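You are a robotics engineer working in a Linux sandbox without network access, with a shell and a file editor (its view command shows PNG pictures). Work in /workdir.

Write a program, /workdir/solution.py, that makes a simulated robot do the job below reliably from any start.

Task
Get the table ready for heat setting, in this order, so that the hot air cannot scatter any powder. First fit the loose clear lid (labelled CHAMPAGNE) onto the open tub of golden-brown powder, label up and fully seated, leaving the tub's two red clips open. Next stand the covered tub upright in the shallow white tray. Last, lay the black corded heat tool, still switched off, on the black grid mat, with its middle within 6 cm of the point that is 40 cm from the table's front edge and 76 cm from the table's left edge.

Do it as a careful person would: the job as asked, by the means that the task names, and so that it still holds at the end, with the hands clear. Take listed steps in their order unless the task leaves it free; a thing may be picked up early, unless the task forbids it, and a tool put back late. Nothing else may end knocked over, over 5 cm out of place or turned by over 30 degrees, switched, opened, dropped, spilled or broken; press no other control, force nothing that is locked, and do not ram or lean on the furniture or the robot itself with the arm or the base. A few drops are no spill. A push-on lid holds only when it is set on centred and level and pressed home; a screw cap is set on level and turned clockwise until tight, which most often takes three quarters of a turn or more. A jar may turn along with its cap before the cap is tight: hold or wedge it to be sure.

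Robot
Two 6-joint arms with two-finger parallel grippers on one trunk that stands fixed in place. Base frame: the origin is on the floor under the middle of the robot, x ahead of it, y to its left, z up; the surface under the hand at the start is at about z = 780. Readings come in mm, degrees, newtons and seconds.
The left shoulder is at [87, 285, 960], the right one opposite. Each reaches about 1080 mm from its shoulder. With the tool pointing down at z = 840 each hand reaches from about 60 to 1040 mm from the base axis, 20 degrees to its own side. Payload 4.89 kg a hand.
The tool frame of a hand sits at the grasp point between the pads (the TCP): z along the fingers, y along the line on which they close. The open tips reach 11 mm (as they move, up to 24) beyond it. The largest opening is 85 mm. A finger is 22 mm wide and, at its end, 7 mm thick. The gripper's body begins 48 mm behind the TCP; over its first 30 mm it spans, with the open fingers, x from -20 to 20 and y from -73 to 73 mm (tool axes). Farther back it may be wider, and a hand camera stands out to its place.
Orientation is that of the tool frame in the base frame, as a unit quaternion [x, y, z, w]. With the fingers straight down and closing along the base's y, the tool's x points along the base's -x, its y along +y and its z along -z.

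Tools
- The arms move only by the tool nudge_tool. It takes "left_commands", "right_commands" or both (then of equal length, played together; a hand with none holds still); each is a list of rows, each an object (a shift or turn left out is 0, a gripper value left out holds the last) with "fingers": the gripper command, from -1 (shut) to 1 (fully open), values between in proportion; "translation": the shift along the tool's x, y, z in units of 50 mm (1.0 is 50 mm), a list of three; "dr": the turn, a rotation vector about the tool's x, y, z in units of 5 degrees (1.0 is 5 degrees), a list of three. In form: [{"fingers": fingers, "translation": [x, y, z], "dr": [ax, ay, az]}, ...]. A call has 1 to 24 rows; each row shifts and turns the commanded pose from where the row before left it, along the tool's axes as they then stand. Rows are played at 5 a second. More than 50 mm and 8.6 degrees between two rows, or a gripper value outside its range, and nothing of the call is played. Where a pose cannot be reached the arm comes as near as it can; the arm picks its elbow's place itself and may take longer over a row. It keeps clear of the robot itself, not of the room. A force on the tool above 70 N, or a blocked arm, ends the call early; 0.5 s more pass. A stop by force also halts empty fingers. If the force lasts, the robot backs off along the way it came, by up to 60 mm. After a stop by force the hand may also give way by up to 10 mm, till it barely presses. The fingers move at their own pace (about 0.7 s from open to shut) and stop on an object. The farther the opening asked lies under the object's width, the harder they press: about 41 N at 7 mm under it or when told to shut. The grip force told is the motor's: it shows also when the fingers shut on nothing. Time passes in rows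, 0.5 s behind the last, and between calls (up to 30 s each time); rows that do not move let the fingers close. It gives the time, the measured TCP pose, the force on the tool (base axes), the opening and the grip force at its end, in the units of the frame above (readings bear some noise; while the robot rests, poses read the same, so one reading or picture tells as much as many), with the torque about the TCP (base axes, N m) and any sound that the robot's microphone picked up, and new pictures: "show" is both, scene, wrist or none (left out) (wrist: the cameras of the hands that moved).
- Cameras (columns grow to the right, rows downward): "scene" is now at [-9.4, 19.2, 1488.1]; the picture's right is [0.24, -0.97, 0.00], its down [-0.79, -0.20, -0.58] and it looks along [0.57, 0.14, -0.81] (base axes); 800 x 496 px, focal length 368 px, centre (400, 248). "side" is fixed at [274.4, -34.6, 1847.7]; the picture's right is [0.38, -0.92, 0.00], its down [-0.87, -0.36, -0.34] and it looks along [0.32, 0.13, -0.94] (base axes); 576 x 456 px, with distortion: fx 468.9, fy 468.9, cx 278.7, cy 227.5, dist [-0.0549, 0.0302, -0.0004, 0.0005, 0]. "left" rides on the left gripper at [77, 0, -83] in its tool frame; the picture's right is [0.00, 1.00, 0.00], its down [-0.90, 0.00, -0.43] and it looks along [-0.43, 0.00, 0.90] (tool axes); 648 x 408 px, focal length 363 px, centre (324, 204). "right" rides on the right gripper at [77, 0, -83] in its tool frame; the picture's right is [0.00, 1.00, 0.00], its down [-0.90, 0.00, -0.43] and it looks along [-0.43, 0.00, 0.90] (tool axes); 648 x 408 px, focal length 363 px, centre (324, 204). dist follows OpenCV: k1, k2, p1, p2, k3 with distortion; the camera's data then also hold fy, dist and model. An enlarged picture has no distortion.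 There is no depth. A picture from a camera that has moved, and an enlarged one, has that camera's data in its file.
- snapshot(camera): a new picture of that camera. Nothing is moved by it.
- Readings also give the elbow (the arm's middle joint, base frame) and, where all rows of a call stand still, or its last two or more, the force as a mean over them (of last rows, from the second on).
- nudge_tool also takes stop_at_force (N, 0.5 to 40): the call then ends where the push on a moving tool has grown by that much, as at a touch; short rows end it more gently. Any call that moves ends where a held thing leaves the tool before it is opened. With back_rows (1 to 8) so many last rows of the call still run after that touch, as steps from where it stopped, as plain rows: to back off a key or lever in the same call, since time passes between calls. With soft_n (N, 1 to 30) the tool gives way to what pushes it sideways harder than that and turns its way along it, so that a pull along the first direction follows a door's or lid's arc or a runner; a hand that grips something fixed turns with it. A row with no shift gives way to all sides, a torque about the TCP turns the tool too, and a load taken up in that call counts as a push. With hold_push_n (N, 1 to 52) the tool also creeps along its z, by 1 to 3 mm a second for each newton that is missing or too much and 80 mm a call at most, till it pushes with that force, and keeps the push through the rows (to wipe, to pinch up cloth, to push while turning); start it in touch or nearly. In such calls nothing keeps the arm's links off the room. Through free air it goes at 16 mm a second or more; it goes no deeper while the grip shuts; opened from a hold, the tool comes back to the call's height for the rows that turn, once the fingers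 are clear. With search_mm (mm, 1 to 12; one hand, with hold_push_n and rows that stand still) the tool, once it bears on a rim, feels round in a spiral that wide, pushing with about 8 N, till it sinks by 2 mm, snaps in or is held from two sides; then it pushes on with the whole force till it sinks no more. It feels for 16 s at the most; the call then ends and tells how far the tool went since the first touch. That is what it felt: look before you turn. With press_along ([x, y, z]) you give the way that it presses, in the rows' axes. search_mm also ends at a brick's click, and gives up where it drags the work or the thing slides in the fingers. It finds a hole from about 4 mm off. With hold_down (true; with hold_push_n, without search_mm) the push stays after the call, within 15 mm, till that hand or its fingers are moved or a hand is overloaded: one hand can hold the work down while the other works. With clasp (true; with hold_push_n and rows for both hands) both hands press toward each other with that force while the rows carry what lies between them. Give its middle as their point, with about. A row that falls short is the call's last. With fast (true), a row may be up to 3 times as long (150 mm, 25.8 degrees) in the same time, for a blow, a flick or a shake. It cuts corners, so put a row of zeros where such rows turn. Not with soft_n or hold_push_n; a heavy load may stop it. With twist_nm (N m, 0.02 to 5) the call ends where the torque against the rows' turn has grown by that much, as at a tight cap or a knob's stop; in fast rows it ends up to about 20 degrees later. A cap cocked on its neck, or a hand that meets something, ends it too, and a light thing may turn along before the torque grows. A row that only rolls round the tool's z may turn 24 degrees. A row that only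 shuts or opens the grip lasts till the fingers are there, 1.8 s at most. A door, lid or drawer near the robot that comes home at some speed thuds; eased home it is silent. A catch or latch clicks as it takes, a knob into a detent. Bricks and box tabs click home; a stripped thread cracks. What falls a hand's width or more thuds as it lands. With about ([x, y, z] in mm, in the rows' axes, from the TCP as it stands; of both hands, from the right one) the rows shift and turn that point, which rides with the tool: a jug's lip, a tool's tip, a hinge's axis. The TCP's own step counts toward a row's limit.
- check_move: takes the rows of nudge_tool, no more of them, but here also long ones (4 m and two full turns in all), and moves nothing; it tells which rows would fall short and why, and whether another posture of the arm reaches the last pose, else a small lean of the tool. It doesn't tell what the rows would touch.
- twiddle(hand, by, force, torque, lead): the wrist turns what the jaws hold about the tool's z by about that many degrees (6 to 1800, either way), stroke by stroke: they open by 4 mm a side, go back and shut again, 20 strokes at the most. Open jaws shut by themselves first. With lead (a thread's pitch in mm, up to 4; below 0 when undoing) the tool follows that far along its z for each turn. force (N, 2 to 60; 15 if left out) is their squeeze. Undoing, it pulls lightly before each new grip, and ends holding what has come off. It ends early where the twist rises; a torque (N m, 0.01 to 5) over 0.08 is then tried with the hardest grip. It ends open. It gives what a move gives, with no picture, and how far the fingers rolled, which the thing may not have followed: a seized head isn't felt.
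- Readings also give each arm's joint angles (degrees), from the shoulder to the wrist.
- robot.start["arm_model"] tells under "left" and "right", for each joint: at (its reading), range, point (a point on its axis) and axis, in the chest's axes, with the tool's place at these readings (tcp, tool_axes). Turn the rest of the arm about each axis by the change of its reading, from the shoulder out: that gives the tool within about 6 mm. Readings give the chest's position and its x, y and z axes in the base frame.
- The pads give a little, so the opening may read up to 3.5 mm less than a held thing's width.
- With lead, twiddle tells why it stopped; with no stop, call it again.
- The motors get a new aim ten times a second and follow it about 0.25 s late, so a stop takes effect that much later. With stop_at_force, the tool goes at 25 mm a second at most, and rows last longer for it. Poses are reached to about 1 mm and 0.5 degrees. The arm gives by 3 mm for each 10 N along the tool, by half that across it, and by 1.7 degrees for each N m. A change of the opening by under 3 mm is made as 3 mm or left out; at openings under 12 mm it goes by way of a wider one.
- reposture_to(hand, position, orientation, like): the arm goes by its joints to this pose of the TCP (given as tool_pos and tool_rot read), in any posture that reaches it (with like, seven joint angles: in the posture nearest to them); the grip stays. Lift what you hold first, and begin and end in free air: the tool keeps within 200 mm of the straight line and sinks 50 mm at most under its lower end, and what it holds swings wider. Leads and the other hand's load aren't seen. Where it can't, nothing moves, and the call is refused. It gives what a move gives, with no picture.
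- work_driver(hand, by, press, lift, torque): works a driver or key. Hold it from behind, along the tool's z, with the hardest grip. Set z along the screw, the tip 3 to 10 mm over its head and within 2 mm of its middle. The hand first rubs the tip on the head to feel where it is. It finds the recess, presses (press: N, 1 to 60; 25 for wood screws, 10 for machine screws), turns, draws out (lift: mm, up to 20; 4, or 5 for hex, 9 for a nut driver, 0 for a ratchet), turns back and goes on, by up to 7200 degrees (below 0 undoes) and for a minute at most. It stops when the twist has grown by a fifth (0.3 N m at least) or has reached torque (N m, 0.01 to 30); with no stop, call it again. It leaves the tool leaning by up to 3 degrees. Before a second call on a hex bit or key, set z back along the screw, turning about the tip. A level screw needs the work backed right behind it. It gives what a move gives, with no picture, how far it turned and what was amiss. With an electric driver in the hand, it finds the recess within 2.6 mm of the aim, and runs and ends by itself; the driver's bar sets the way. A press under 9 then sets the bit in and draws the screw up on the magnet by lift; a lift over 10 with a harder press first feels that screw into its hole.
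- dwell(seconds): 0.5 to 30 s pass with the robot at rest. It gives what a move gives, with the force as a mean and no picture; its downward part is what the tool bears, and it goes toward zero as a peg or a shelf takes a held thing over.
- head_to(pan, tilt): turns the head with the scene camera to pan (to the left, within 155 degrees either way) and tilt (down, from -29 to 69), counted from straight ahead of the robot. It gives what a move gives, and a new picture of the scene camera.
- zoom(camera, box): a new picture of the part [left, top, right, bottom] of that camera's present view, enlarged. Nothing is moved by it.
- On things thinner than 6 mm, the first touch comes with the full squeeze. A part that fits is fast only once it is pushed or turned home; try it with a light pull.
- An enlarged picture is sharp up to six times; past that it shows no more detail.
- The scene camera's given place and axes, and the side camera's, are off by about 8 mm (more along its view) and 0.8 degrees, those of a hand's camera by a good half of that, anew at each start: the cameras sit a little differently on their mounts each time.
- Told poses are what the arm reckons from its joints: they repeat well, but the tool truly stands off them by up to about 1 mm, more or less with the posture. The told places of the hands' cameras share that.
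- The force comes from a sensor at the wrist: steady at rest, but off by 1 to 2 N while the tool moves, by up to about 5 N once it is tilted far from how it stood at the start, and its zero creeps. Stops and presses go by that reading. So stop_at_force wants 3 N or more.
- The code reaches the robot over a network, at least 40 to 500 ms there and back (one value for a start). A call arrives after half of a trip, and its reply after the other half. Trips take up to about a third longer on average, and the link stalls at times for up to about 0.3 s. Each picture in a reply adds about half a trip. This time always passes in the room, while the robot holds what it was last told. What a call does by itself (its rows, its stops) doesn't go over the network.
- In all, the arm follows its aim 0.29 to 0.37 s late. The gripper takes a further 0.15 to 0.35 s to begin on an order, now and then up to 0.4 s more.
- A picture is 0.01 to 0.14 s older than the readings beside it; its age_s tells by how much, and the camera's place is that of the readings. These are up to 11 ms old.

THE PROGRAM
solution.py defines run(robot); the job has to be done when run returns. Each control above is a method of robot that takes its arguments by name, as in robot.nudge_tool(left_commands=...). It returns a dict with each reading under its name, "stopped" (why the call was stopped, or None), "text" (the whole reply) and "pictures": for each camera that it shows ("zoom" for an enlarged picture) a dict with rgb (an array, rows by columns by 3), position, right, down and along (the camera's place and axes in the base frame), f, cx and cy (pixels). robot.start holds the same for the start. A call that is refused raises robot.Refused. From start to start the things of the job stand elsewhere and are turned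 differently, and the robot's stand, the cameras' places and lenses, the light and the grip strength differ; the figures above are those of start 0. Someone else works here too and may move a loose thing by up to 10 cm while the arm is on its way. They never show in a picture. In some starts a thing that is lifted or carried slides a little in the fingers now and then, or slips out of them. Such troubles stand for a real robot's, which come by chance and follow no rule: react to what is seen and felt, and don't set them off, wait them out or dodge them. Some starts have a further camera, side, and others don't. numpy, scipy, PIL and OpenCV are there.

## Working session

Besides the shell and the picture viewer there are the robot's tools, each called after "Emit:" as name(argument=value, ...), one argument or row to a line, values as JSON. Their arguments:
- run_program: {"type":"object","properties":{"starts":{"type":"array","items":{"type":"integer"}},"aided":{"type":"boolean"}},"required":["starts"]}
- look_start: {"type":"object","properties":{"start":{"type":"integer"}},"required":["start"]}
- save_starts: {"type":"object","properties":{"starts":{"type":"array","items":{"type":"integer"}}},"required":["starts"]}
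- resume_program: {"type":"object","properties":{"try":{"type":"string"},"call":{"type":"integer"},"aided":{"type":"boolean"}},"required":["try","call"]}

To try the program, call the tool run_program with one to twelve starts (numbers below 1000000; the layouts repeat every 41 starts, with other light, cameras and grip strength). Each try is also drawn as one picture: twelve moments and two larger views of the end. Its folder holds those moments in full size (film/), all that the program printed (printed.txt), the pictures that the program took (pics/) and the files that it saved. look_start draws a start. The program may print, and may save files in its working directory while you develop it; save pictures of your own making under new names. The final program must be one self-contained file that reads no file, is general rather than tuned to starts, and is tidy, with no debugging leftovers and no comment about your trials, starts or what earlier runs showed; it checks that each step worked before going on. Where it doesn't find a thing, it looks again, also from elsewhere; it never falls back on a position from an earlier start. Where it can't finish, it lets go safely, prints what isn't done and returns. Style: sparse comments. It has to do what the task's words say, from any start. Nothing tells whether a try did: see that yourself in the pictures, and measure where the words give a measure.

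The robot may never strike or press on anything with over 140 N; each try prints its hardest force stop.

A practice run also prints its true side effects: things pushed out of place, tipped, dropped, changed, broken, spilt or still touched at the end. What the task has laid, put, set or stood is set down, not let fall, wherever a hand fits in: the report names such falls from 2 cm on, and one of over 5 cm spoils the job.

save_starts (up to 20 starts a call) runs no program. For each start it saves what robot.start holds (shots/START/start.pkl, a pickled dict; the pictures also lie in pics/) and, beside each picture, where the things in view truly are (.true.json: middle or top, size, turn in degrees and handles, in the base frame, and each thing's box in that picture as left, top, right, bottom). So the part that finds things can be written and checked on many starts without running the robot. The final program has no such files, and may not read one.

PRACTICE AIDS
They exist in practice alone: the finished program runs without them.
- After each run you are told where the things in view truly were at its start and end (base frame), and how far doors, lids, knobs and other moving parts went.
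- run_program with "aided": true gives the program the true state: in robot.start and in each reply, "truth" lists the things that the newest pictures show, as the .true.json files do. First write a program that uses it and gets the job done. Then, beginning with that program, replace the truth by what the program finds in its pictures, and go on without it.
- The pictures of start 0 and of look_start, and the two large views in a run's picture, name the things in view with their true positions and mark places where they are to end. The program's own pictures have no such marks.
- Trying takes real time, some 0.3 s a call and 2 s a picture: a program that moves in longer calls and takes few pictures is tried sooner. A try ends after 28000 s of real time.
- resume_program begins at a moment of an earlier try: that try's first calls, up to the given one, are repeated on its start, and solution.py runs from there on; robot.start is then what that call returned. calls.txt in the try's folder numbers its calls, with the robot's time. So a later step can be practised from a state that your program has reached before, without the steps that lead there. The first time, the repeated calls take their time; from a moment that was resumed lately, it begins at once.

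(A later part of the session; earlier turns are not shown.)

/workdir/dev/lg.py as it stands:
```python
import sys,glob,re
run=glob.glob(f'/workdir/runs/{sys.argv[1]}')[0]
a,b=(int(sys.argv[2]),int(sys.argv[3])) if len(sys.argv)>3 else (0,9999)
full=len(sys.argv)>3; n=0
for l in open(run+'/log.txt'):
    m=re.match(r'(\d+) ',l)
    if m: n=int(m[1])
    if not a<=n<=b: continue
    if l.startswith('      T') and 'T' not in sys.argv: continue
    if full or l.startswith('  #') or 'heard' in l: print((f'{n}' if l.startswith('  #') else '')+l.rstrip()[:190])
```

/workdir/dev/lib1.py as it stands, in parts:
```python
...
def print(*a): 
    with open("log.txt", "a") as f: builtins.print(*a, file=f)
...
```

Emit:
run_program(
  starts=[2071,2052,2053,2054,2055,2056,2059,2060,2061,2063,2064,2065],
)

```text
start 2071: the program ran to its end; ended at 303 s after 137 calls; force stops 0; side effects: none; picture: runs/017_start2071/film.png
truly, at the start (base frame, mm): champagne powder tub middle [720.0, 169.0, 807.0], turned 99.0 degrees; powder catch tray middle [464.0, 381.0, 791.0], turned -106.0 degrees; heat tool middle [775.0, -251.0, 805.0], turned -82.0 degrees; glass mat top [790.0, 295.0, 786.0], turned -90.0 degrees; powder spoon middle [700.0, -135.0, 787.0], turned 82.0 degrees; champagne tub lid middle [570.0, 50.0, 786.0], turned -65.0 degrees; thank you stamp middle [750.0, 519.0, 788.0], turned -90.0 degrees; heat tool switch middle [776.0, -254.0, 835.0], slid to 0.0 (shut 0.0, open 8.0); right clip middle [712.0, 221.0, 816.0], turned to 96.0 degrees (shut 0.0, open 95.0); big dandelion stamp middle [779.0, 469.0, 788.0], turned -90.0 degrees; love stamp middle [768.0, 527.0, 788.0], turned -90.0 degrees; second dandelion stamp middle [780.0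, 488.0, 788.0], turned -90.0 degrees; fine brush middle [685.0, -310.0, 785.0], turned -88.0 degrees; clear stamp sheet middle [808.0, 517.0, 786.0], turned -66.0 degrees; blank black card middle [715.0, 635.0, 780.0], its own corners [[680.0, 674.0, 780.0], [684.0, 592.0, 780.0], [750.0, 596.0, 780.0], [746.0, 678.0, 780.0]], 100% lying open; left clip middle [728.0, 119.0, 822.0], turned to 62.0 degrees (shut 0.0, open 95.0)
truly, at the end (base frame, mm): champagne powder tub middle [465.0, 378.0, 805.0], turned 164.0 degrees; powder catch tray middle [464.0, 381.0, 791.0], turned -106.0 degrees; heat tool middle [793.0, 294.0, 811.0], turned -75.0 degrees; glass mat top [790.0, 295.0, 786.0], turned -90.0 degrees; blank cream card middle [715.0, 750.0, 780.0], its own corners [[685.0, 797.0, 780.0], [679.0, 707.0, 780.0], [745.0, 703.0, 780.0], [751.0, 792.0, 780.0]], 100% lying open; kraft gift tag middle [710.0, 865.0, 780.0], its own corners [[685.0, 891.0, 780.0], [690.0, 821.0, 780.0], [736.0, 825.0, 780.0], [731.0, 894.0, 780.0]], 100% lying open
truly, parts that move: heat tool switch slides from 0 (shut) to 8 (open) mm: 0 at the start, 0 to 0 on the way, 0 at the end; right clip turns from 0 (shut) to 95 (open) degrees: 96 at the start, 96 to 96 on the way, 96 at the end; left clip turns from 0 (shut) to 95 (open) degrees: 62 at the start, 62 to 64.8 on the way, 64.8 at the end; stamp cleaner spray trigger turns from 0 (shut) to 20 (open) degrees: -0 at the start, -0 to -0 on the way, -0 at the end; spare tub left clip turns from 0 (shut) to 95 (open) degrees: -0 at the start, -0 to -0 on the way, -0 at the end; buttons tub left clip turns from 0 (shut) to 95 (open) degrees: -0 at the start, -0 to -0 on the way, -0 at the end
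SETBACK lay_tool the heat tool slipped out of the hand
Done.

start 2052: the program ran to its end; ended at 249 s after 139 calls; force stops 0; side effects: none; picture: runs/017_start2052/film.png
truly, at the start (base frame, mm): champagne powder tub middle [729.0, 179.0, 807.0], turned 64.0 degrees; powder catch tray middle [541.0, 496.0, 791.0], turned -3.0 degrees; heat tool middle [910.0, -479.0, 805.0], turned 17.0 degrees; glass mat top [790.0, 245.0, 786.0], turned -90.0 degrees; champagne tub lid middle [570.0, 0.0, 786.0], turned -65.0 degrees; powder spoon middle [700.0, -185.0, 787.0], turned 82.0 degrees; left clip middle [707.0, 133.0, 822.0], turned to 62.0 degrees (shut 0.0, open 95.0); right clip middle [752.0, 226.0, 816.0], turned to 96.0 degrees (shut 0.0, open 95.0); fine brush middle [685.0, -360.0, 785.0], turned -88.0 degrees; big dandelion stamp middle [779.0, 419.0, 788.0], turned -90.0 degrees; second dandelion stamp middle [780.0, 438.0, 788.0], turned -90.0 degrees; clear stamp sheet middle [808.0, 467.0, 786.0], turned -66.0 degrees; clear ink lid middle [895.0, -185.0, 793.0], turned -86.0 degrees; clear ink pad middle [895.0, -185.0, 787.0], turned -86.0 degrees
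truly, at the end (base frame, mm): champagne powder tub middle [542.0, 497.0, 805.0], turned 87.0 degrees; powder catch tray middle [541.0, 496.0, 791.0], turned -3.0 degrees; heat tool middle [790.0, 246.0, 811.0], turned -73.0 degrees; glass mat top [790.0, 245.0, 786.0], turned -90.0 degrees; right clip middle [545.0, 549.0, 814.0], turned to 96.2 degrees (shut 0.0, open 95.0); champagne tub lid middle [542.0, 497.0, 823.0], turned -93.0 degrees; kraft gift tag middle [710.0, 815.0, 780.0], its own corners [[685.0, 841.0, 780.0], [690.0, 771.0, 780.0], [736.0, 775.0, 780.0], [731.0, 844.0, 780.0]], 100% lying open; blank cream card middle [715.0, 700.0, 780.0], its own corners [[685.0, 747.0, 780.0], [679.0, 657.0, 780.0], [745.0, 653.0, 780.0], [751.0, 742.0, 780.0]], 100% lying open
truly, parts that move: left clip turns from 0 (shut) to 95 (open) degrees: 62 at the start, 62 to 66.1 on the way, 66.1 at the end; right clip turns from 0 (shut) to 95 (open) degrees: 96 at the start, 96 to 96.2 on the way, 96.2 at the end; stamp cleaner spray trigger turns from 0 (shut) to 20 (open) degrees: -0 at the start, -0 to -0 on the way, -0 at the end; heat tool switch slides from 0 (shut) to 8 (open) mm: 0 at the start, 0 to 0 on the way, 0 at the end; spare tub left clip turns from 0 (shut) to 95 (open) degrees: -0 at the start, -0 to -0 on the way, -0 at the end; buttons tub left clip turns from 0 (shut) to 95 (open) degrees: -0 at the start, -0 to -0 on the way, -0 at the end
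SETBACK stand_tub the covered tub slipped out of the hand
Done.

start 2053: the program ran to its end; ended at 253 s after 139 calls; force stops 0; side effects: none; picture: runs/017_start2053/film.png
truly, at the start (base frame, mm): champagne powder tub middle [955.0, 132.0, 807.0], turned -68.0 degrees; powder catch tray middle [488.0, 235.0, 791.0], turned 135.0 degrees; heat tool middle [579.0, -472.0, 805.0], turned 94.0 degrees; glass mat top [740.0, 245.0, 786.0], turned -90.0 degrees; powder spoon middle [650.0, -185.0, 787.0], turned 82.0 degrees; big dandelion stamp middle [729.0, 419.0, 788.0], turned -90.0 degrees; thank you stamp middle [700.0, 469.0, 788.0], turned -90.0 degrees; second dandelion stamp middle [730.0, 438.0, 788.0], turned -90.0 degrees; love stamp middle [718.0, 477.0, 788.0], turned -90.0 degrees; champagne tub lid middle [520.0, 0.0, 786.0], turned -65.0 degrees; clear stamp sheet middle [758.0, 467.0, 786.0], turned -66.0 degrees; fine brush middle [635.0, -360.0, 785.0], turned -88.0 degrees; heat tool switch middle [579.0, -469.0, 835.0], slid to 0.0 (shut 0.0, open 8.0); flower mug sticker middle [842.0, 368.0, 788.0], turned -90.0 degrees; wish stamp middle [776.0, 501.0, 788.0], turned -90.0 degrees; floral paper panel middle [869.0, 383.0, 787.0], its own corners [[797.0, 424.0, 786.0], [809.0, 325.0, 786.0], [942.0, 341.0, 787.0], [930.0, 440.0, 787.0]], 100% lying open
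truly, at the end (base frame, mm): champagne powder tub middle [487.0, 236.0, 805.0], turned -134.0 degrees; powder catch tray middle [488.0, 235.0, 791.0], turned 135.0 degrees; heat tool middle [744.0, 232.0, 811.0], turned -69.0 degrees; glass mat top [740.0, 245.0, 786.0], turned -90.0 degrees; kraft gift tag middle [660.0, 815.0, 780.0], its own corners [[635.0, 841.0, 780.0], [640.0, 771.0, 780.0], [686.0, 775.0, 780.0], [681.0, 844.0, 780.0]], 100% lying open; blank cream card middle [665.0, 700.0, 780.0], its own corners [[635.0, 747.0, 780.0], [629.0, 657.0, 780.0], [695.0, 653.0, 780.0], [701.0, 742.0, 780.0]], 100% lying open; white gift tag middle [660.0, 925.0, 780.0], its own corners [[640.0, 955.0, 780.0], [634.0, 885.0, 780.0], [679.0, 881.0, 780.0], [686.0, 951.0, 780.0]], 100% lying open; fine brush middle [636.0, -360.0, 785.0], turned -89.0 degrees; blank black card middle [665.0, 585.0, 780.0], its own corners [[630.0, 624.0, 780.0], [634.0, 542.0, 780.0], [700.0, 546.0, 780.0], [696.0, 628.0, 780.0]], 100% lying open
truly, parts that move: heat tool switch slides from 0 (shut) to 8 (open) mm: 0 at the start, 0 to 0 on the way, 0 at the end; left clip turns from 0 (shut) to 95 (open) degrees: 62 at the start, 62 to 66.1 on the way, 66.1 at the end; right clip turns from 0 (shut) to 95 (open) degrees: 96 at the start, 96 to 96 on the way, 96 at the end; buttons tub left clip turns from 0 (shut) to 95 (open) degrees: -0 at the start, -0 to -0 on the way, -0 at the end; spare tub left clip turns from 0 (shut) to 95 (open) degrees: -0 at the start, -0 to -0 on the way, -0 at the end; buttons tub right clip turns from 0 (shut) to 95 (open) degrees: -0 at the start, -0 to -0 on the way, -0 at the end
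Done.

start 2054: the program ran to its end; ended at 221 s after 111 calls; force stops 0; side effects: none; picture: runs/017_start2054/film.png
truly, at the start (base frame, mm): champagne powder tub middle [840.0, 302.0, 807.0], turned -92.0 degrees; powder catch tray middle [440.0, 509.0, 791.0], turned 154.0 degrees; heat tool middle [521.0, -318.0, 805.0], turned 94.0 degrees; glass mat top [740.0, 245.0, 786.0], turned -90.0 degrees; champagne tub lid middle [520.0, 0.0, 786.0], turned -65.0 degrees; powder spoon middle [650.0, -185.0, 787.0], turned 82.0 degrees; heat tool switch middle [521.0, -315.0, 835.0], slid to 0.0 (shut 0.0, open 8.0); thank you stamp middle [700.0, 469.0, 788.0], turned -90.0 degrees; love stamp middle [718.0, 477.0, 788.0], turned -90.0 degrees; blank black card middle [665.0, 585.0, 780.0], its own corners [[630.0, 624.0, 780.0], [634.0, 542.0, 780.0], [700.0, 546.0, 780.0], [696.0, 628.0, 780.0]], 100% lying open; second dandelion stamp middle [730.0, 438.0, 788.0], turned -90.0 degrees; big dandelion stamp middle [729.0, 419.0, 788.0], turned -90.0 degrees; clear stamp sheet middle [758.0, 467.0, 786.0], turned -66.0 degrees; fine brush middle [635.0, -360.0, 785.0], turned -88.0 degrees; wish stamp middle [776.0, 501.0, 788.0], turned -90.0 degrees; sage ink lid middle [770.0, 585.0, 793.0], turned -85.0 degrees
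truly, at the end (base frame, mm): champagne powder tub middle [439.0, 508.0, 805.0], turned -117.0 degrees; powder catch tray middle [440.0, 509.0, 791.0], turned 154.0 degrees; heat tool middle [746.0, 246.0, 811.0], turned -70.0 degrees; glass mat top [740.0, 245.0, 786.0], turned -90.0 degrees; left clip middle [462.0, 554.0, 820.0], turned to 62.9 degrees (shut 0.0, open 95.0); champagne tub lid middle [439.0, 508.0, 823.0], turned -116.0 degrees; kraft gift tag middle [660.0, 815.0, 780.0], its own corners [[635.0, 841.0, 780.0], [640.0, 771.0, 780.0], [686.0, 775.0, 780.0], [681.0, 844.0, 780.0]], 100% lying open; blank cream card middle [665.0, 700.0, 780.0], its own corners [[635.0, 747.0, 780.0], [629.0, 657.0, 780.0], [695.0, 653.0, 780.0], [701.0, 742.0, 780.0]], 100% lying open; fine brush middle [635.0, -360.0, 785.0], turned -88.0 degrees; white gift tag middle [660.0, 925.0, 780.0], its own corners [[640.0, 955.0, 780.0], [634.0, 885.0, 780.0], [679.0, 881.0, 780.0], [686.0, 951.0, 780.0]], 100% lying open; right clip middle [416.0, 461.0, 814.0], turned to 96.0 degrees (shut 0.0, open 95.0)
truly, parts that move: heat tool switch slides from 0 (shut) to 8 (open) mm: 0 at the start, 0 to 0 on the way, 0 at the end; right clip turns from 0 (shut) to 95 (open) degrees: 96 at the start, 96 to 96 on the way, 96 at the end; left clip turns from 0 (shut) to 95 (open) degrees: 62 at the start, 62 to 62.9 on the way, 62.9 at the end; buttons tub left clip turns from 0 (shut) to 95 (open) degrees: -0 at the start, -0 to -0 on the way, -0 at the end
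Done.

start 2055: the program ran to its end; ended at 233 s after 126 calls; force stops 0; side effects: none; picture: runs/017_start2055/film.png
truly, at the start (base frame, mm): champagne powder tub middle [784.0, 35.0, 807.0], turned -156.0 degrees; powder catch tray middle [474.0, 381.0, 791.0], turned -36.0 degrees; heat tool middle [843.0, -354.0, 805.0], turned -8.0 degrees; glass mat top [790.0, 295.0, 786.0], turned -90.0 degrees; powder spoon middle [700.0, -135.0, 787.0], turned 82.0 degrees; fine brush middle [685.0, -310.0, 785.0], turned -88.0 degrees; right clip middle [736.0, 14.0, 816.0], turned to 96.0 degrees (shut 0.0, open 95.0); champagne tub lid middle [570.0, 50.0, 786.0], turned -65.0 degrees; heat tool switch middle [846.0, -355.0, 835.0], slid to 0.0 (shut 0.0, open 8.0)
truly, at the end (base frame, mm): champagne powder tub middle [474.0, 382.0, 805.0], turned -125.0 degrees; powder catch tray middle [474.0, 381.0, 791.0], turned -36.0 degrees; heat tool middle [788.0, 301.0, 811.0], turned -72.0 degrees; glass mat top [790.0, 295.0, 786.0], turned -90.0 degrees; blank cream card middle [715.0, 750.0, 780.0], its own corners [[685.0, 797.0, 780.0], [679.0, 707.0, 780.0], [745.0, 703.0, 780.0], [751.0, 792.0, 780.0]], 100% lying open; kraft gift tag middle [710.0, 865.0, 780.0], its own corners [[685.0, 891.0, 780.0], [690.0, 821.0, 780.0], [736.0, 825.0, 780.0], [731.0, 894.0, 780.0]], 100% lying open
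truly, parts that move: right clip turns from 0 (shut) to 95 (open) degrees: 96 at the start, 96 to 96 on the way, 96 at the end; heat tool switch slides from 0 (shut) to 8 (open) mm: 0 at the start, 0 to 0 on the way, 0 at the end; left clip turns from 0 (shut) to 95 (open) degrees: 62 at the start, 62 to 69.3 on the way, 69.3 at the end; spare tub left clip turns from 0 (shut) to 95 (open) degrees: -0 at the start, -0 to -0 on the way, -0 at the end; stamp cleaner spray trigger turns from 0 (shut) to 20 (open) degrees: -0 at the start, -0 to -0 on the way, -0 at the end; buttons tub left clip turns from 0 (shut) to 95 (open) degrees: -0 at the start, -0 to -0 on the way, -0 at the end
Done.

start 2056: the program ran to its end; ended at 287 s after 125 calls; force stops 0; side effects: none; picture: runs/017_start2056/film.png
truly, at the start (base frame, mm): champagne powder tub middle [818.0, 61.0, 807.0], turned 96.0 degrees; powder catch tray middle [424.0, 195.0, 791.0], turned -113.0 degrees; heat tool middle [743.0, -343.0, 805.0], turned -101.0 degrees; glass mat top [740.0, 245.0, 786.0], turned -90.0 degrees; powder spoon middle [650.0, -185.0, 787.0], turned 82.0 degrees; champagne tub lid middle [520.0, 0.0, 786.0], turned -65.0 degrees; fine brush middle [635.0, -360.0, 785.0], turned -88.0 degrees; heat tool switch middle [742.0, -346.0, 835.0], slid to 0.0 (shut 0.0, open 8.0); thank you stamp middle [700.0, 469.0, 788.0], turned -90.0 degrees; right clip middle [813.0, 113.0, 816.0], turned to 96.0 degrees (shut 0.0, open 95.0); love stamp middle [718.0, 477.0, 788.0], turned -90.0 degrees; clear stamp sheet middle [758.0, 467.0, 786.0], turned -66.0 degrees; hello stamp middle [739.0, 491.0, 788.0], turned -90.0 degrees; clear ink lid middle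 [845.0, -185.0, 793.0], turned -86.0 degrees; flower mug sticker middle [842.0, 368.0, 788.0], turned -90.0 degrees; clear ink pad middle [845.0, -185.0, 787.0], turned -86.0 degrees
truly, at the end (base frame, mm): champagne powder tub middle [424.0, 195.0, 805.0], turned -23.0 degrees; powder catch tray middle [424.0, 195.0, 791.0], turned -113.0 degrees; heat tool middle [748.0, 248.0, 811.0], turned -75.0 degrees; glass mat top [740.0, 245.0, 786.0], turned -90.0 degrees; kraft gift tag middle [660.0, 815.0, 780.0], its own corners [[635.0, 841.0, 780.0], [640.0, 771.0, 780.0], [686.0, 775.0, 780.0], [681.0, 844.0, 780.0]], 100% lying open; blank cream card middle [665.0, 700.0, 780.0], its own corners [[635.0, 747.0, 780.0], [629.0, 657.0, 780.0], [695.0, 653.0, 780.0], [701.0, 742.0, 780.0]], 100% lying open; white gift tag middle [660.0, 925.0, 780.0], its own corners [[640.0, 955.0, 780.0], [634.0, 885.0, 780.0], [679.0, 881.0, 780.0], [686.0, 951.0, 780.0]], 100% lying open; fine brush middle [635.0, -360.0, 785.0], turned -88.0 degrees; blank black card middle [665.0, 585.0, 780.0], its own corners [[630.0, 624.0, 780.0], [634.0, 542.0, 780.0], [700.0, 546.0, 780.0], [696.0, 628.0, 780.0]], 100% lying open
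truly, parts that move: heat tool switch slides from 0 (shut) to 8 (open) mm: 0 at the start, 0 to 0 on the way, 0 at the end; right clip turns from 0 (shut) to 95 (open) degrees: 96 at the start, 96 to 96 on the way, 96 at the end; left clip turns from 0 (shut) to 95 (open) degrees: 62 at the start, 62 to 64.4 on the way, 64.4 at the end; buttons tub left clip turns from 0 (shut) to 95 (open) degrees: -0 at the start, -0 to -0 on the way, -0 at the end; spare tub left clip turns from 0 (shut) to 95 (open) degrees: -0 at the start, -0 to -0 on the way, -0 at the end; stamp cleaner spray trigger turns from 0 (shut) to 20 (open) degrees: -0 at the start, -0 to -0 on the way, -0 at the end
Done.

start 2059: the program ran to its end; ended at 418 s after 185 calls; force stops 0; side effects: none; picture: runs/017_start2059/film.png
truly, at the start (base frame, mm): champagne powder tub middle [1032.0, 137.0, 807.0], turned 121.0 degrees; powder catch tray middle [570.0, 527.0, 791.0], turned 121.0 degrees; heat tool middle [769.0, -225.0, 805.0], turned 91.0 degrees; glass mat top [790.0, 245.0, 786.0], turned -90.0 degrees; champagne tub lid middle [570.0, 0.0, 786.0], turned -65.0 degrees; powder spoon middle [700.0, -185.0, 787.0], turned 82.0 degrees; heat tool switch middle [769.0, -222.0, 835.0], slid to 0.0 (shut 0.0, open 8.0); big dandelion stamp middle [779.0, 419.0, 788.0], turned -90.0 degrees; second dandelion stamp middle [780.0, 438.0, 788.0], turned -90.0 degrees; clear stamp sheet middle [808.0, 467.0, 786.0], turned -66.0 degrees; blank black card middle [715.0, 585.0, 780.0], its own corners [[680.0, 624.0, 780.0], [684.0, 542.0, 780.0], [750.0, 546.0, 780.0], [746.0, 628.0, 780.0]], 100% lying open; flower mug sticker middle [892.0, 368.0, 788.0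], turned -90.0 degrees; fine brush middle [685.0, -360.0, 785.0], turned -88.0 degrees
truly, at the end (base frame, mm): champagne powder tub middle [569.0, 528.0, 805.0], turned 31.0 degrees; powder catch tray middle [570.0, 527.0, 791.0], turned 121.0 degrees; heat tool middle [798.0, 242.0, 811.0], turned -67.0 degrees; glass mat top [790.0, 245.0, 786.0], turned -90.0 degrees; champagne tub lid middle [569.0, 528.0, 823.0], turned -148.0 degrees; left clip middle [526.0, 501.0, 820.0], turned to 63.9 degrees (shut 0.0, open 95.0); right clip middle [614.0, 556.0, 814.0], turned to 96.2 degrees (shut 0.0, open 95.0); kraft gift tag middle [710.0, 815.0, 780.0], its own corners [[685.0, 841.0, 780.0], [690.0, 771.0, 780.0], [736.0, 775.0, 780.0], [731.0, 844.0, 780.0]], 100% lying open; blank cream card middle [715.0, 700.0, 780.0], its own corners [[685.0, 747.0, 780.0], [679.0, 657.0, 780.0], [745.0, 653.0, 780.0], [751.0, 742.0, 780.0]], 100% lying open
truly, parts that move: heat tool switch slides from 0 (shut) to 8 (open) mm: 0 at the start, 0 to 0 on the way, 0 at the end; right clip turns from 0 (shut) to 95 (open) degrees: 96 at the start, 96 to 96.2 on the way, 96.2 at the end; left clip turns from 0 (shut) to 95 (open) degrees: 62 at the start, 62 to 63.9 on the way, 63.9 at the end; buttons tub left clip turns from 0 (shut) to 95 (open) degrees: -0 at the start, -0 to -0 on the way, -0 at the end; spare tub left clip turns from 0 (shut) to 95 (open) degrees: -0 at the start, -0 to -0 on the way, -0 at the end; buttons tub right clip turns from 0 (shut) to 95 (open) degrees: -0 at the start, -0 to -0 on the way, -0 at the end; spare tub right clip turns from 0 (shut) to 95 (open) degrees: -0 at the start, -0 to -0 on the way, -0 at the end
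SETBACK fit_lid the tub slipped out of the hand
SETBACK stand_tub the covered tub slipped out of the hand
SETBACK lay_tool the heat tool slipped out of the hand
Done.

start 2060: the program ran to its end; ended at 280 s after 125 calls; force stops 0; side effects: none; picture: runs/017_start2060/film.png
truly, at the start (base frame, mm): champagne powder tub middle [755.0, 95.0, 807.0], turned 8.0 degrees; powder catch tray middle [542.0, 330.0, 791.0], turned 173.0 degrees; heat tool middle [567.0, -328.0, 805.0], turned -76.0 degrees; glass mat top [790.0, 245.0, 786.0], turned -90.0 degrees; heat tool switch middle [568.0, -331.0, 835.0], slid to 0.0 (shut 0.0, open 8.0); champagne tub lid middle [570.0, 0.0, 786.0], turned -65.0 degrees; powder spoon middle [700.0, -185.0, 787.0], turned 82.0 degrees; left clip middle [705.0, 88.0, 822.0], turned to 62.0 degrees (shut 0.0, open 95.0); fine brush middle [685.0, -360.0, 785.0], turned -88.0 degrees; big dandelion stamp middle [779.0, 419.0, 788.0], turned -90.0 degrees; thank you stamp middle [750.0, 469.0, 788.0], turned -90.0 degrees; second dandelion stamp middle [780.0, 438.0, 788.0], turned -90.0 degrees; right clip middle [807.0, 102.0, 816.0], turned to 96.0 degrees (shut 0.0, open 95.0); love stamp middle [768.0, 477.0, 788.0], turned -90.0 degrees; clear stamp sheet middle [808.0, 467.0, 786.0], turned -66.0 degrees; clear ink lid middle [895.0, -185.0, 793.0], turned -86.0 degrees
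truly, at the end (base frame, mm): champagne powder tub middle [544.0, 329.0, 805.0], turned 82.0 degrees; powder catch tray middle [542.0, 330.0, 791.0], turned 173.0 degrees; heat tool middle [797.0, 251.0, 811.0], turned -75.0 degrees; glass mat top [790.0, 245.0, 786.0], turned -90.0 degrees; kraft gift tag middle [710.0, 815.0, 780.0], its own corners [[685.0, 841.0, 780.0], [690.0, 771.0, 780.0], [736.0, 775.0, 780.0], [731.0, 844.0, 780.0]], 100% lying open; blank cream card middle [715.0, 700.0, 780.0], its own corners [[685.0, 747.0, 780.0], [679.0, 657.0, 780.0], [745.0, 653.0, 780.0], [751.0, 742.0, 780.0]], 100% lying open
truly, parts that move: heat tool switch slides from 0 (shut) to 8 (open) mm: 0 at the start, 0 to 0 on the way, 0 at the end; left clip turns from 0 (shut) to 95 (open) degrees: 62 at the start, 62 to 63.1 on the way, 63.1 at the end; right clip turns from 0 (shut) to 95 (open) degrees: 96 at the start, 96 to 96 on the way, 96 at the end; spare tub left clip turns from 0 (shut) to 95 (open) degrees: -0 at the start, -0 to -0 on the way, -0 at the end
Done.

start 2061: the program ran to its end; ended at 207 s after 112 calls; force stops 0; side effects: none; picture: runs/017_start2061/film.png
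truly, at the start (base frame, mm): champagne powder tub middle [835.0, 171.0, 807.0], turned -14.0 degrees; powder catch tray middle [457.0, 316.0, 791.0], turned 82.0 degrees; heat tool middle [546.0, -305.0, 805.0], turned 87.0 degrees; glass mat top [740.0, 195.0, 786.0], turned -90.0 degrees; thank you stamp middle [700.0, 419.0, 788.0], turned -90.0 degrees; love stamp middle [718.0, 427.0, 788.0], turned -90.0 degrees; heat tool switch middle [546.0, -302.0, 835.0], slid to 0.0 (shut 0.0, open 8.0); big dandelion stamp middle [729.0, 369.0, 788.0], turned -90.0 degrees; second dandelion stamp middle [730.0, 388.0, 788.0], turned -90.0 degrees; clear stamp sheet middle [758.0, 417.0, 786.0], turned -66.0 degrees; blank black card middle [665.0, 535.0, 780.0], its own corners [[630.0, 574.0, 780.0], [634.0, 492.0, 780.0], [700.0, 496.0, 780.0], [696.0, 578.0, 780.0]], 100% lying open; wish stamp middle [776.0, 451.0, 788.0], turned -90.0 degrees; sage ink lid middle [770.0, 535.0, 793.0], turned -85.0 degrees; champagne tub lid middle [520.0, -50.0, 786.0], turned -65.0 degrees; powder spoon middle [650.0, -235.0, 787.0], turned 82.0 degrees; sage ink pad middle [770.0, 535.0, 787.0], turned -85.0 degrees
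truly, at the end (base frame, mm): champagne powder tub middle [452.0, 317.0, 805.0], turned -9.0 degrees; powder catch tray middle [457.0, 316.0, 791.0], turned 82.0 degrees; heat tool middle [746.0, 188.0, 811.0], turned -69.0 degrees; glass mat top [740.0, 195.0, 786.0], turned -90.0 degrees; kraft gift tag middle [660.0, 765.0, 780.0], its own corners [[635.0, 791.0, 780.0], [640.0, 721.0, 780.0], [686.0, 725.0, 780.0], [681.0, 795.0, 780.0]], 100% lying open; fine brush middle [635.0, -410.0, 785.0], turned -88.0 degrees; white gift tag middle [660.0, 875.0, 780.0], its own corners [[640.0, 905.0, 780.0], [633.0, 835.0, 780.0], [679.0, 831.0, 780.0], [685.0, 901.0, 780.0]], 100% lying open; blank cream card middle [665.0, 650.0, 780.0], its own corners [[635.0, 697.0, 780.0], [629.0, 607.0, 780.0], [695.0, 603.0, 780.0], [701.0, 693.0, 780.0]], 100% lying open
truly, parts that move: heat tool switch slides from 0 (shut) to 8 (open) mm: 0 at the start, 0 to 0 on the way, 0 at the end; left clip turns from 0 (shut) to 95 (open) degrees: 62 at the start, 62 to 64.2 on the way, 64.2 at the end; right clip turns from 0 (shut) to 95 (open) degrees: 96 at the start, 96 to 96 on the way, 96 at the end; buttons tub left clip turns from 0 (shut) to 95 (open) degrees: -0 at the start, -0 to -0 on the way, -0 at the end
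Done.

start 2063: the program ran to its end; ended at 276 s after 127 calls; force stops 0; side effects: none; picture: runs/017_start2063/film.png
truly, at the start (base frame, mm): champagne powder tub middle [828.0, 185.0, 807.0], turned -21.0 degrees; powder catch tray middle [448.0, 405.0, 791.0], turned -72.0 degrees; heat tool middle [725.0, -251.0, 805.0], turned -82.0 degrees; glass mat top [740.0, 295.0, 786.0], turned -90.0 degrees; powder spoon middle [650.0, -135.0, 787.0], turned 82.0 degrees; champagne tub lid middle [520.0, 50.0, 786.0], turned -65.0 degrees; heat tool switch middle [726.0, -254.0, 835.0], slid to 0.0 (shut 0.0, open 8.0); fine brush middle [635.0, -310.0, 785.0], turned -88.0 degrees; clear ink lid middle [845.0, -135.0, 793.0], turned -86.0 degrees; clear ink pad middle [845.0, -135.0, 787.0], turned -86.0 degrees; thank you stamp middle [700.0, 519.0, 788.0], turned -90.0 degrees; long acrylic block middle [835.0, -240.0, 789.0], turned -87.0 degrees; big dandelion stamp middle [729.0, 469.0, 788.0], turned -90.0 degrees; love stamp middle [718.0, 527.0, 788.0], turned -90.0 degrees; birthday stamp middle [835.0, -240.0, 781.0], turned 93.0 degrees; second dandelion stamp middle [730.0, 488.0, 788.0], turned -90.0 degrees
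truly, at the end (base frame, mm): champagne powder tub middle [447.0, 404.0, 805.0], turned -163.0 degrees; powder catch tray middle [448.0, 405.0, 791.0], turned -72.0 degrees; heat tool middle [746.0, 293.0, 811.0], turned -75.0 degrees; glass mat top [740.0, 295.0, 786.0], turned -90.0 degrees; blank cream card middle [665.0, 750.0, 780.0], its own corners [[635.0, 797.0, 780.0], [629.0, 707.0, 780.0], [695.0, 703.0, 780.0], [701.0, 792.0, 780.0]], 100% lying open; kraft gift tag middle [660.0, 865.0, 780.0], its own corners [[635.0, 891.0, 780.0], [640.0, 821.0, 780.0], [686.0, 825.0, 780.0], [681.0, 894.0, 780.0]], 100% lying open; blank black card middle [665.0, 635.0, 780.0], its own corners [[630.0, 674.0, 780.0], [634.0, 592.0, 780.0], [700.0, 596.0, 780.0], [696.0, 678.0, 780.0]], 100% lying open; white gift tag middle [660.0, 975.0, 780.0], its own corners [[640.0, 1005.0, 780.0], [634.0, 935.0, 780.0], [679.0, 931.0, 780.0], [686.0, 1001.0, 780.0]], 100% lying open
truly, parts that move: heat tool switch slides from 0 (shut) to 8 (open) mm: 0 at the start, 0 to 0 on the way, 0 at the end; left clip turns from 0 (shut) to 95 (open) degrees: 62 at the start, 62 to 65.5 on the way, 65.5 at the end; right clip turns from 0 (shut) to 95 (open) degrees: 96 at the start, 96 to 96 on the way, 96 at the end; buttons tub left clip turns from 0 (shut) to 95 (open) degrees: -0 at the start, -0 to -0 on the way, -0 at the end; spare tub left clip turns from 0 (shut) to 95 (open) degrees: -0 at the start, -0 to -0 on the way, -0 at the end; stamp cleaner spray trigger turns from 0 (shut) to 20 (open) degrees: -0 at the start, -0 to -0 on the way, -0 at the end
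Done.

start 2064: the program ran to its end; ended at 447 s after 252 calls; force stops 0; side effects: none; picture: runs/017_start2064/film.png
truly, at the start (base frame, mm): champagne powder tub middle [750.0, -23.0, 807.0], turned 85.0 degrees; powder catch tray middle [486.0, 405.0, 791.0], turned -118.0 degrees; heat tool middle [556.0, -404.0, 805.0], turned -103.0 degrees; glass mat top [740.0, 195.0, 786.0], turned -90.0 degrees; powder spoon middle [650.0, -235.0, 787.0], turned 82.0 degrees; heat tool switch middle [555.0, -407.0, 835.0], slid to 0.0 (shut 0.0, open 8.0); left clip middle [746.0, -74.0, 822.0], turned to 62.0 degrees (shut 0.0, open 95.0); champagne tub lid middle [520.0, -50.0, 786.0], turned -65.0 degrees; fine brush middle [635.0, -410.0, 785.0], turned -88.0 degrees; clear ink lid middle [845.0, -235.0, 793.0], turned -86.0 degrees; clear ink pad middle [845.0, -235.0, 787.0], turned -86.0 degrees; right clip middle [754.0, 29.0, 816.0], turned to 96.0 degrees (shut 0.0, open 95.0); long acrylic block middle [835.0, -340.0, 789.0], turned -87.0 degrees; birthday stamp middle [835.0, -340.0, 781.0], turned 93.0 degrees; thank you stamp middle [700.0, 419.0, 788.0], turned -90.0 degrees; love stamp middle [718.0, 427.0, 788.0], turned -90.0 degrees
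truly, at the end (base frame, mm): champagne powder tub middle [750.0, -23.0, 807.0], turned 85.0 degrees; powder catch tray middle [486.0, 405.0, 791.0], turned -118.0 degrees; heat tool middle [556.0, -404.0, 805.0], turned -103.0 degrees; glass mat top [740.0, 195.0, 786.0], turned -90.0 degrees; heat tool switch middle [555.0, -407.0, 835.0], slid to 0.0 (shut 0.0, open 8.0); kraft gift tag middle [660.0, 765.0, 780.0], its own corners [[635.0, 791.0, 780.0], [640.0, 721.0, 780.0], [686.0, 725.0, 780.0], [681.0, 794.0, 780.0]], 100% lying open; fine brush middle [635.0, -410.0, 785.0], turned -88.0 degrees; white gift tag middle [660.0, 875.0, 780.0], its own corners [[640.0, 905.0, 780.0], [634.0, 835.0, 780.0], [679.0, 831.0, 780.0], [686.0, 901.0, 780.0]], 100% lying open; blank cream card middle [665.0, 650.0, 780.0], its own corners [[635.0, 697.0, 780.0], [629.0, 607.0, 780.0], [695.0, 603.0, 780.0], [701.0, 692.0, 780.0]], 100% lying open
truly, parts that move: heat tool switch slides from 0 (shut) to 8 (open) mm: 0 at the start, 0 to 0 on the way, 0 at the end; left clip turns from 0 (shut) to 95 (open) degrees: 62 at the start, 62 to 62 on the way, 62 at the end; right clip turns from 0 (shut) to 95 (open) degrees: 96 at the start, 96 to 96 on the way, 96 at the end
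SETBACK fit_lid a finger came down on the lid
SETBACK fit_lid a finger came down on the lid
SETBACK fit_lid a finger came down on the lid
SETBACK fit_lid a finger came down on the lid
SETBACK fit_lid a finger came down on the lid
SETBACK fit_lid a finger came down on the lid
SETBACK fit_lid a finger came down on the lid
SETBACK fit_lid a finger came down on the lid
SETBACK fit_lid a finger came down on the lid
SETBACK fit_lid a finger came down on the lid
SETBACK fit_lid a finger came down on the lid
SETBACK fit_lid a finger came down on the lid
Not done: fitting the lid, standing the tub in the tray, laying the heat tool on the mat (a finger came down on the lid).

start 2065: the program ran to its end; ended at 265 s after 139 calls; force stops 0; side effects: none; picture: runs/017_start2065/film.png
truly, at the start (base frame, mm): champagne powder tub middle [1026.0, 171.0, 807.0], turned -6.0 degrees; powder catch tray middle [445.0, 298.0, 791.0], turned -33.0 degrees; heat tool middle [712.0, -449.0, 805.0], turned 74.0 degrees; glass mat top [740.0, 195.0, 786.0], turned -90.0 degrees; champagne tub lid middle [520.0, -50.0, 786.0], turned -65.0 degrees; powder spoon middle [650.0, -235.0, 787.0], turned 82.0 degrees; big dandelion stamp middle [729.0, 369.0, 788.0], turned -90.0 degrees; clear stamp sheet middle [758.0, 417.0, 786.0], turned -66.0 degrees; blank black card middle [665.0, 535.0, 780.0], its own corners [[630.0, 574.0, 780.0], [634.0, 492.0, 780.0], [700.0, 496.0, 780.0], [696.0, 578.0, 780.0]], 100% lying open; flower mug sticker middle [842.0, 318.0, 788.0], turned -90.0 degrees; fine brush middle [635.0, -410.0, 785.0], turned -88.0 degrees; clear ink lid middle [845.0, -235.0, 793.0], turned -86.0 degrees; heat tool switch middle [713.0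, -446.0, 835.0], slid to 0.0 (shut 0.0, open 8.0); floral paper panel middle [869.0, 333.0, 787.0], its own corners [[797.0, 374.0, 786.0], [809.0, 275.0, 786.0], [941.0, 291.0, 787.0], [930.0, 390.0, 787.0]], 100% lying open; green dandelion panel middle [871.0, 331.0, 787.0], its own corners [[811.0, 365.0, 787.0], [817.0, 288.0, 787.0], [931.0, 297.0, 787.0], [925.0, 374.0, 787.0]], 100% lying open; clear ink pad middle [845.0, -235.0, 787.0], turned -86.0 degrees
truly, at the end (base frame, mm): champagne powder tub middle [446.0, 297.0, 805.0], turned 56.0 degrees; powder catch tray middle [445.0, 298.0, 791.0], turned -33.0 degrees; heat tool middle [751.0, 199.0, 811.0], turned -69.0 degrees; glass mat top [740.0, 195.0, 786.0], turned -90.0 degrees; kraft gift tag middle [660.0, 765.0, 780.0], its own corners [[635.0, 791.0, 780.0], [640.0, 721.0, 780.0], [686.0, 725.0, 780.0], [681.0, 794.0, 780.0]], 100% lying open; fine brush middle [635.0, -410.0, 785.0], turned -88.0 degrees; white gift tag middle [660.0, 875.0, 780.0], its own corners [[640.0, 905.0, 780.0], [634.0, 835.0, 780.0], [679.0, 831.0, 780.0], [686.0, 901.0, 780.0]], 100% lying open; blank cream card middle [665.0, 650.0, 780.0], its own corners [[635.0, 697.0, 780.0], [629.0, 607.0, 780.0], [695.0, 603.0, 780.0], [701.0, 692.0, 780.0]], 100% lying open
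truly, parts that move: heat tool switch slides from 0 (shut) to 8 (open) mm: 0 at the start, 0 to 0 on the way, 0 at the end; left clip turns from 0 (shut) to 95 (open) degrees: 62 at the start, 62 to 62 on the way, 62 at the end; right clip turns from 0 (shut) to 95 (open) degrees: 96 at the start, 96 to 96 on the way, 96 at the end; buttons tub left clip turns from 0 (shut) to 95 (open) degrees: -0 at the start, -0 to -0 on the way, -0 at the end; buttons tub right clip turns from 0 (shut) to 95 (open) degrees: -0 at the start, -0 to -0 on the way, -0 at the end; stamp cleaner spray trigger turns from 0 (shut) to 20 (open) degrees: -0 at the start, -0 to -0 on the way, -0 at the end; spare tub left clip turns from 0 (shut) to 95 (open) degrees: -0 at the start, -0 to -0 on the way, -0 at the end
Done.
```

```bash
cd /workdir; python3 dev/lg.py 017_start2064 14 64 | cut -c1-190
```

```text
14 snapshot {'camera': 'left'}
14  # edge ([ 354.7 -150.   780. ] 2 0.83 0.00 0.00)
14  # goal [752.  190.2 786. ] [346. 947. 780.] [ 354.7 -150.   780. ]
15 L t32.3 [469.8, 12.4, 1005.7] F[0.2, 0.6, 0.7] o85.2 g0.0
16 snapshot {'camera': 'left'}
17 zoom {'camera': 'left', 'box': [130, 118, 444, 316]}
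17  # spot ([496.8 -57.4 812. ] 46.00 0.87 0.00 0.00) ([519.9 -60.9 768. ] 30.99 0.37 13.33 -16.00)
18 L t38.4 [451.7, -44.9, 1005.0] F[-0.2, 0.7, 0.1] o85.2 g0.1
19 snapshot {'camera': 'left'}
20 zoom {'camera': 'left', 'box': [132, 94, 455, 297]}
20  # spot ([504.8 -61.3 812. ] 29.00 0.97 0.00 0.00) ([514.8 -56.5 800.9] 25.46 0.84 0.00 0.00)
21 L t43.5 [514.6, -57.1, 879.9] F[-0.3, 0.5, 0.3] o85.2 g0.0
22 snapshot {'camera': 'left'}
23 L t51.7 [515.5, -56.8, 880.4] F[0.9, 1.1, -0.5] o85.2 g0.1
24 L t52.9 [515.4, -56.8, 880.5] F[1.3, 1.6, -0.5] o85.2 g0.1
25 snapshot {'camera': 'left'}
25  # calibrate [([519.3 -59.2 798.8] 25.57 0.85 0.00 0.00), ([523.2 -43.6 809.4] 25.44 0.55 0.00 0.00)]
26 L t60.8 [520.7, -51.5, 880.4] F[1.0, 0.7, -0.3] o85.2 g0.0
27 L t61.9 [521.6, -50.6, 851.7] F[0.5, 0.6, -0.1] o85.2 g0.0
28 snapshot {'camera': 'left'}
28  # lid ([521.  -51.8 781. ] 25.51 0.87 0.00 0.00)
29 L t65.4 [521.4, -51.5, 879.9] F[0.1, 0.3, -0.7] o85.2 g0.0
30 L t68.3 [469.5, -9.5, 1015.5] F[0.6, 1.0, -0.4] o85.2 g0.0
31 snapshot {'camera': 'left'}
32 zoom {'camera': 'left', 'box': [153, 90, 485, 299]}
32  # spot ([506.5 -46.2 812. ] 29.00 0.96 0.00 0.00) ([520.3 -51.5 783.1] 25.61 0.76 0.00 0.00)
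33 L t73.5 [687.0, 27.7, 1035.8] F[0.6, 1.0, -0.4] o85.2 g0.1
34 snapshot {'camera': 'left'}
34  # inspect tub [742.  -6. 820.] ([746.1 -20.  820. ] -2.00 0.96 0.00 0.00)
35 L t76.0 [746.1, -19.6, 879.8] F[0.0, 0.0, -0.1] o85.2 g0.0
36 L t77.1 [746.4, -19.4, 864.0] F[0.1, 0.6, 0.0] o85.2 g0.0
37 snapshot {'camera': 'left'}
37  # rim ([751.4 -24.5 816.3] -3.83 0.91 0.00 0.00)
38 L t79.0 [746.2, -19.4, 879.9] F[0.5, 0.3, -0.4] o85.2 g0.1
39 L t81.3 [474.8, -5.7, 999.1] F[0.3, 0.8, -0.6] o85.2 g0.0
40 snapshot {'camera': 'left'}
41 zoom {'camera': 'left', 'box': [137, 90, 488, 310]}
41  # spot ([506.  -44.7 812. ] 29.00 0.96 0.00 0.00) ([520.4 -51.7 782.8] 25.71 0.67 0.00 0.00)
42 L t87.7 [520.7, -50.9, 879.7] F[0.7, 0.6, -0.4] o85.2 g0.1
43 L t88.8 [520.4, -51.8, 842.9] F[0.4, 0.8, 0.1] o85.2 g0.1
44 snapshot {'camera': 'left'}
44  # lid ([521.1 -51.8 780.8] 25.52 0.88 0.00 0.00)
45 L t92.3 [521.8, -52.0, 800.5] F[0.1, 0.5, -0.4] o85.2 g0.0
46 L t94.4 [520.8, -52.5, 791.1] F[0.5, 0.9, 0.5] o85.2 g0.0 4.0 ['stopped in row 5 (left hand): the force on the tool changed by as much as was asked; the commanded pose now li']
46  # SETBACK fit_lid a finger came down on the lid
47 L t96.1 [520.6, -52.3, 880.3] F[0.2, 1.1, -1.2] o85.2 g0.0
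48 L t99.0 [475.0, -5.8, 997.1] F[-0.1, -0.2, -0.1] o85.2 g0.0
49 snapshot {'camera': 'left'}
50 zoom {'camera': 'left', 'box': [134, 91, 486, 313]}
50  # spot ([506.1 -45.  812. ] 29.00 0.96 0.00 0.00) ([520.3 -51.2 782.7] 25.71 0.66 0.00 0.00)
51 L t104.3 [692.1, 15.6, 1034.8] F[0.9, 0.7, -1.0] o85.2 g0.2
52 snapshot {'camera': 'left'}
52  # inspect tub [746.1 -20.  820. ] ([746. -21. 820.] -2.00 0.96 0.00 0.00)
53 L t107.1 [746.8, -21.0, 880.0] F[0.3, 0.7, -0.6] o85.2 g0.1
54 L t108.3 [745.5, -20.9, 864.7] F[0.5, 0.6, -0.2] o85.2 g0.2
55 snapshot {'camera': 'left'}
55  # rim ([750.9 -24.5 816.2] -3.96 0.92 0.00 0.00)
56 L t110.1 [745.6, -20.9, 879.5] F[0.4, 0.2, 0.1] o85.2 g0.0
57 L t112.4 [475.6, -5.7, 998.1] F[0.4, 0.7, -0.6] o85.2 g0.0
58 snapshot {'camera': 'left'}
59 zoom {'camera': 'left', 'box': [134, 91, 485, 312]}
59  # spot ([506.1 -44.4 812. ] 29.00 0.96 0.00 0.00) ([520.4 -51.2 782.8] 25.68 0.68 0.00 0.00)
60 L t118.4 [520.1, -51.3, 880.4] F[0.5, 0.6, 0.1] o85.2 g0.0
61 L t119.6 [520.5, -51.7, 843.5] F[0.1, 0.5, 0.3] o85.2 g0.1
62 snapshot {'camera': 'left'}
62  # lid ([521.2 -51.5 780.7] 25.55 0.88 0.00 0.00)
63 L t123.1 [521.0, -51.4, 799.6] F[-0.2, 0.6, 0.5] o85.2 g0.0
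64 L t124.3 [521.0, -51.2, 800.9] F[-0.4, 0.1, -0.5] o85.2 g0.1
```

```bash
cd /workdir && python3 - <<'EOF'
import glob,re,numpy as np
for r in sorted(glob.glob('runs/01[367]*')):
    for l in open(r+'/log.txt'):
        if '# calibrate' in l:
            a=[np.array(x.split(),float) for x in re.findall(r'\(\[(.*?)\]',l)]
            sc=re.findall(r'\] \S+ (\S+)',l)
            print(r[5:],np.round((a[1]-a[0])[:2]/2,1),np.round(a[0][2]-792,1),np.round(a[1][2]-792,1),sc[:2]); break
EOF
```

```text
013_start1 [2. 0.] -6.2 -6.2 ['0.69', '0.68']
013_start12 [-3.   5.4] 4.0 3.7 ['0.70', '0.72']
013_start22 [1.1 3.2] 8.3 8.2 ['0.85', '0.84']
013_start24 [-1.2 -0. ] 5.4 5.4 ['0.82', '0.82']
013_start29 [-3.2  0.1] -0.4 -0.7 ['0.83', '0.82']
013_start7 [6.2 0.1] 3.4 3.4 ['0.83', '0.81']
016_start1 [ 2.1 -0.2] -6.0 -6.3 ['0.69', '0.68']
016_start1020 [-4.6 -0.2] 10.7 11.3 ['0.68', '0.71']
016_start1022 [1.2 1.3] 0.1 0.5 ['0.71', '0.70']
016_start21 [-2.7  1.9] -3.5 -3.4 ['0.77', '0.80']
016_start28 [-0.6 -1.8] 1.4 1.1 ['0.81', '0.80']
016_start29 [-3.2  0.1] -0.4 -0.7 ['0.83', '0.83']
016_start40 [-1.8 -0.6] -3.7 -3.5 ['0.78', '0.79']
016_start8 [-5.9  6.2] -3.5 -3.2 ['0.81', '0.83']
017_start2052 [-2.1 -3.4] -4.4 -4.3 ['0.77', '0.77']
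017_start2053 [2.9 3.4] -4.7 -4.7 ['0.83', '0.82']
017_start2054 [-4.9 -4.2] -2.1 -2.0 ['0.84', '0.85']
017_start2055 [ 0.1 -4.9] 3.5 3.4 ['0.75', '0.76']
017_start2056 [-0.1 -0.6] -5.8 -6.3 ['0.79', '0.80']
017_start2059 [1.6 2. ] 1.5 1.2 ['0.81', '0.80']
017_start2060 [-3.  -1.2] 1.9 1.9 ['0.80', '0.81']
017_start2061 [5.  6.5] -0.3 0.1 ['0.82', '0.82']
017_start2063 [-1.   5.1] 0.3 0.3 ['0.71', '0.71']
017_start2064 [2.  7.8] 6.8 17.4 ['0.85', '0.55']
017_start2065 [-1.6  1. ] 6.6 6.8 ['0.71', '0.72']
017_start2071 [0.9 0.7] -2.1 -2.0 ['0.78', '0.78']
```

```bash
cd /workdir && for r in runs/017*; do echo "== $r"; grep -E "# (SETBACK|still there|touch|laid|floor)" $r/log.txt | grep -v "finger came" | python3 -c "
import sys,re,numpy as np
o=[]
for l in sys.stdin:
    m=re.match(r'  # still there ([a-z ]+) \(\[(.*?)\] (\S+) (\S+).*\(\[(.*?)\] (\S+) (\S+)',l)
    if m:
        d=np.array(m[2].split(),float)-np.array(m[5].split(),float); o.append(f'{m[1][:4]} d{np.hypot(*d[:2]):.0f} s{m[4]}/{m[7]}')
    elif 'laid' in l or 'floor' in l: o.append(l.split()[1]+' '+l.split()[-1].strip(']'))
    elif 'touch' in l: o.append('T'+''.join(l.split()[2:4]))
    else: o.append('!'+l.split()[-5])
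print('; '.join(o))"; done
```

```text
== runs/017_start2052
T00; !slipped; tray d6 s0.89/0.84; floor 832.6; heat d2 s0.96/0.87; laid ; heat d2 s0.95/0.68; laid 822.1
== runs/017_start2053
tub d1 s0.90/0.96; T00; tray d4 s0.88/0.85; floor 832.4; heat d3 s0.95/0.87; laid 821.1; heat d3 s0.95/0.69; laid 815.3
== runs/017_start2054
T00; tray d2 s0.93/0.85; floor 833.1; heat d5 s0.94/0.88; laid 825.2
== runs/017_start2055
T00; tray d5 s0.88/0.85; floor 832.7; heat d1 s0.93/0.87; laid 821.2; heat d4 s0.96/0.72; laid 814.9
== runs/017_start2056
T00; tray d5 s0.81/0.85; floor 833.4; heat d9 s0.91/0.89; laid 821.5; heat d3 s0.96/0.68; laid 816.2
== runs/017_start2059
tub d1 s0.95/0.96; !slipped; tub d2 s0.95/0.96; T00; !slipped; tray d1 s0.93/0.85; floor 833.1; heat d4 s0.96/0.88; !slipped; heat d3 s0.96/0.88; laid 824.9; heat d1 s0.96/0.69; laid 816.7
== runs/017_start2060
T00; tray d6 s0.88/0.85; floor ; heat d4 s0.92/0.88; laid ; heat d1 s0.96/0.68; laid 814.3
== runs/017_start2061
T00; tray d9 s0.73/0.81; floor ; heat d4 s0.92/0.88; laid 820.9
== runs/017_start2063
T00; tray d2 s0.90/0.85; floor 833.8; heat d8 s0.94/0.88; laid ; heat d5 s0.96/0.73; laid 815.3
== runs/017_start2064

== runs/017_start2065
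tub d2 s0.95/0.95; T00; tray d1 s0.90/0.85; floor 834.2; heat d6 s0.95/0.88; laid 821.9; heat d4 s0.96/0.69; laid 814.7
== runs/017_start2071
T00; tray d3 s0.89/0.85; floor ; heat d11 s0.91/0.88; !slipped; heat d13 s0.91/0.88; laid 820.8; heat d5 s0.96/0.71; laid 819.2
```

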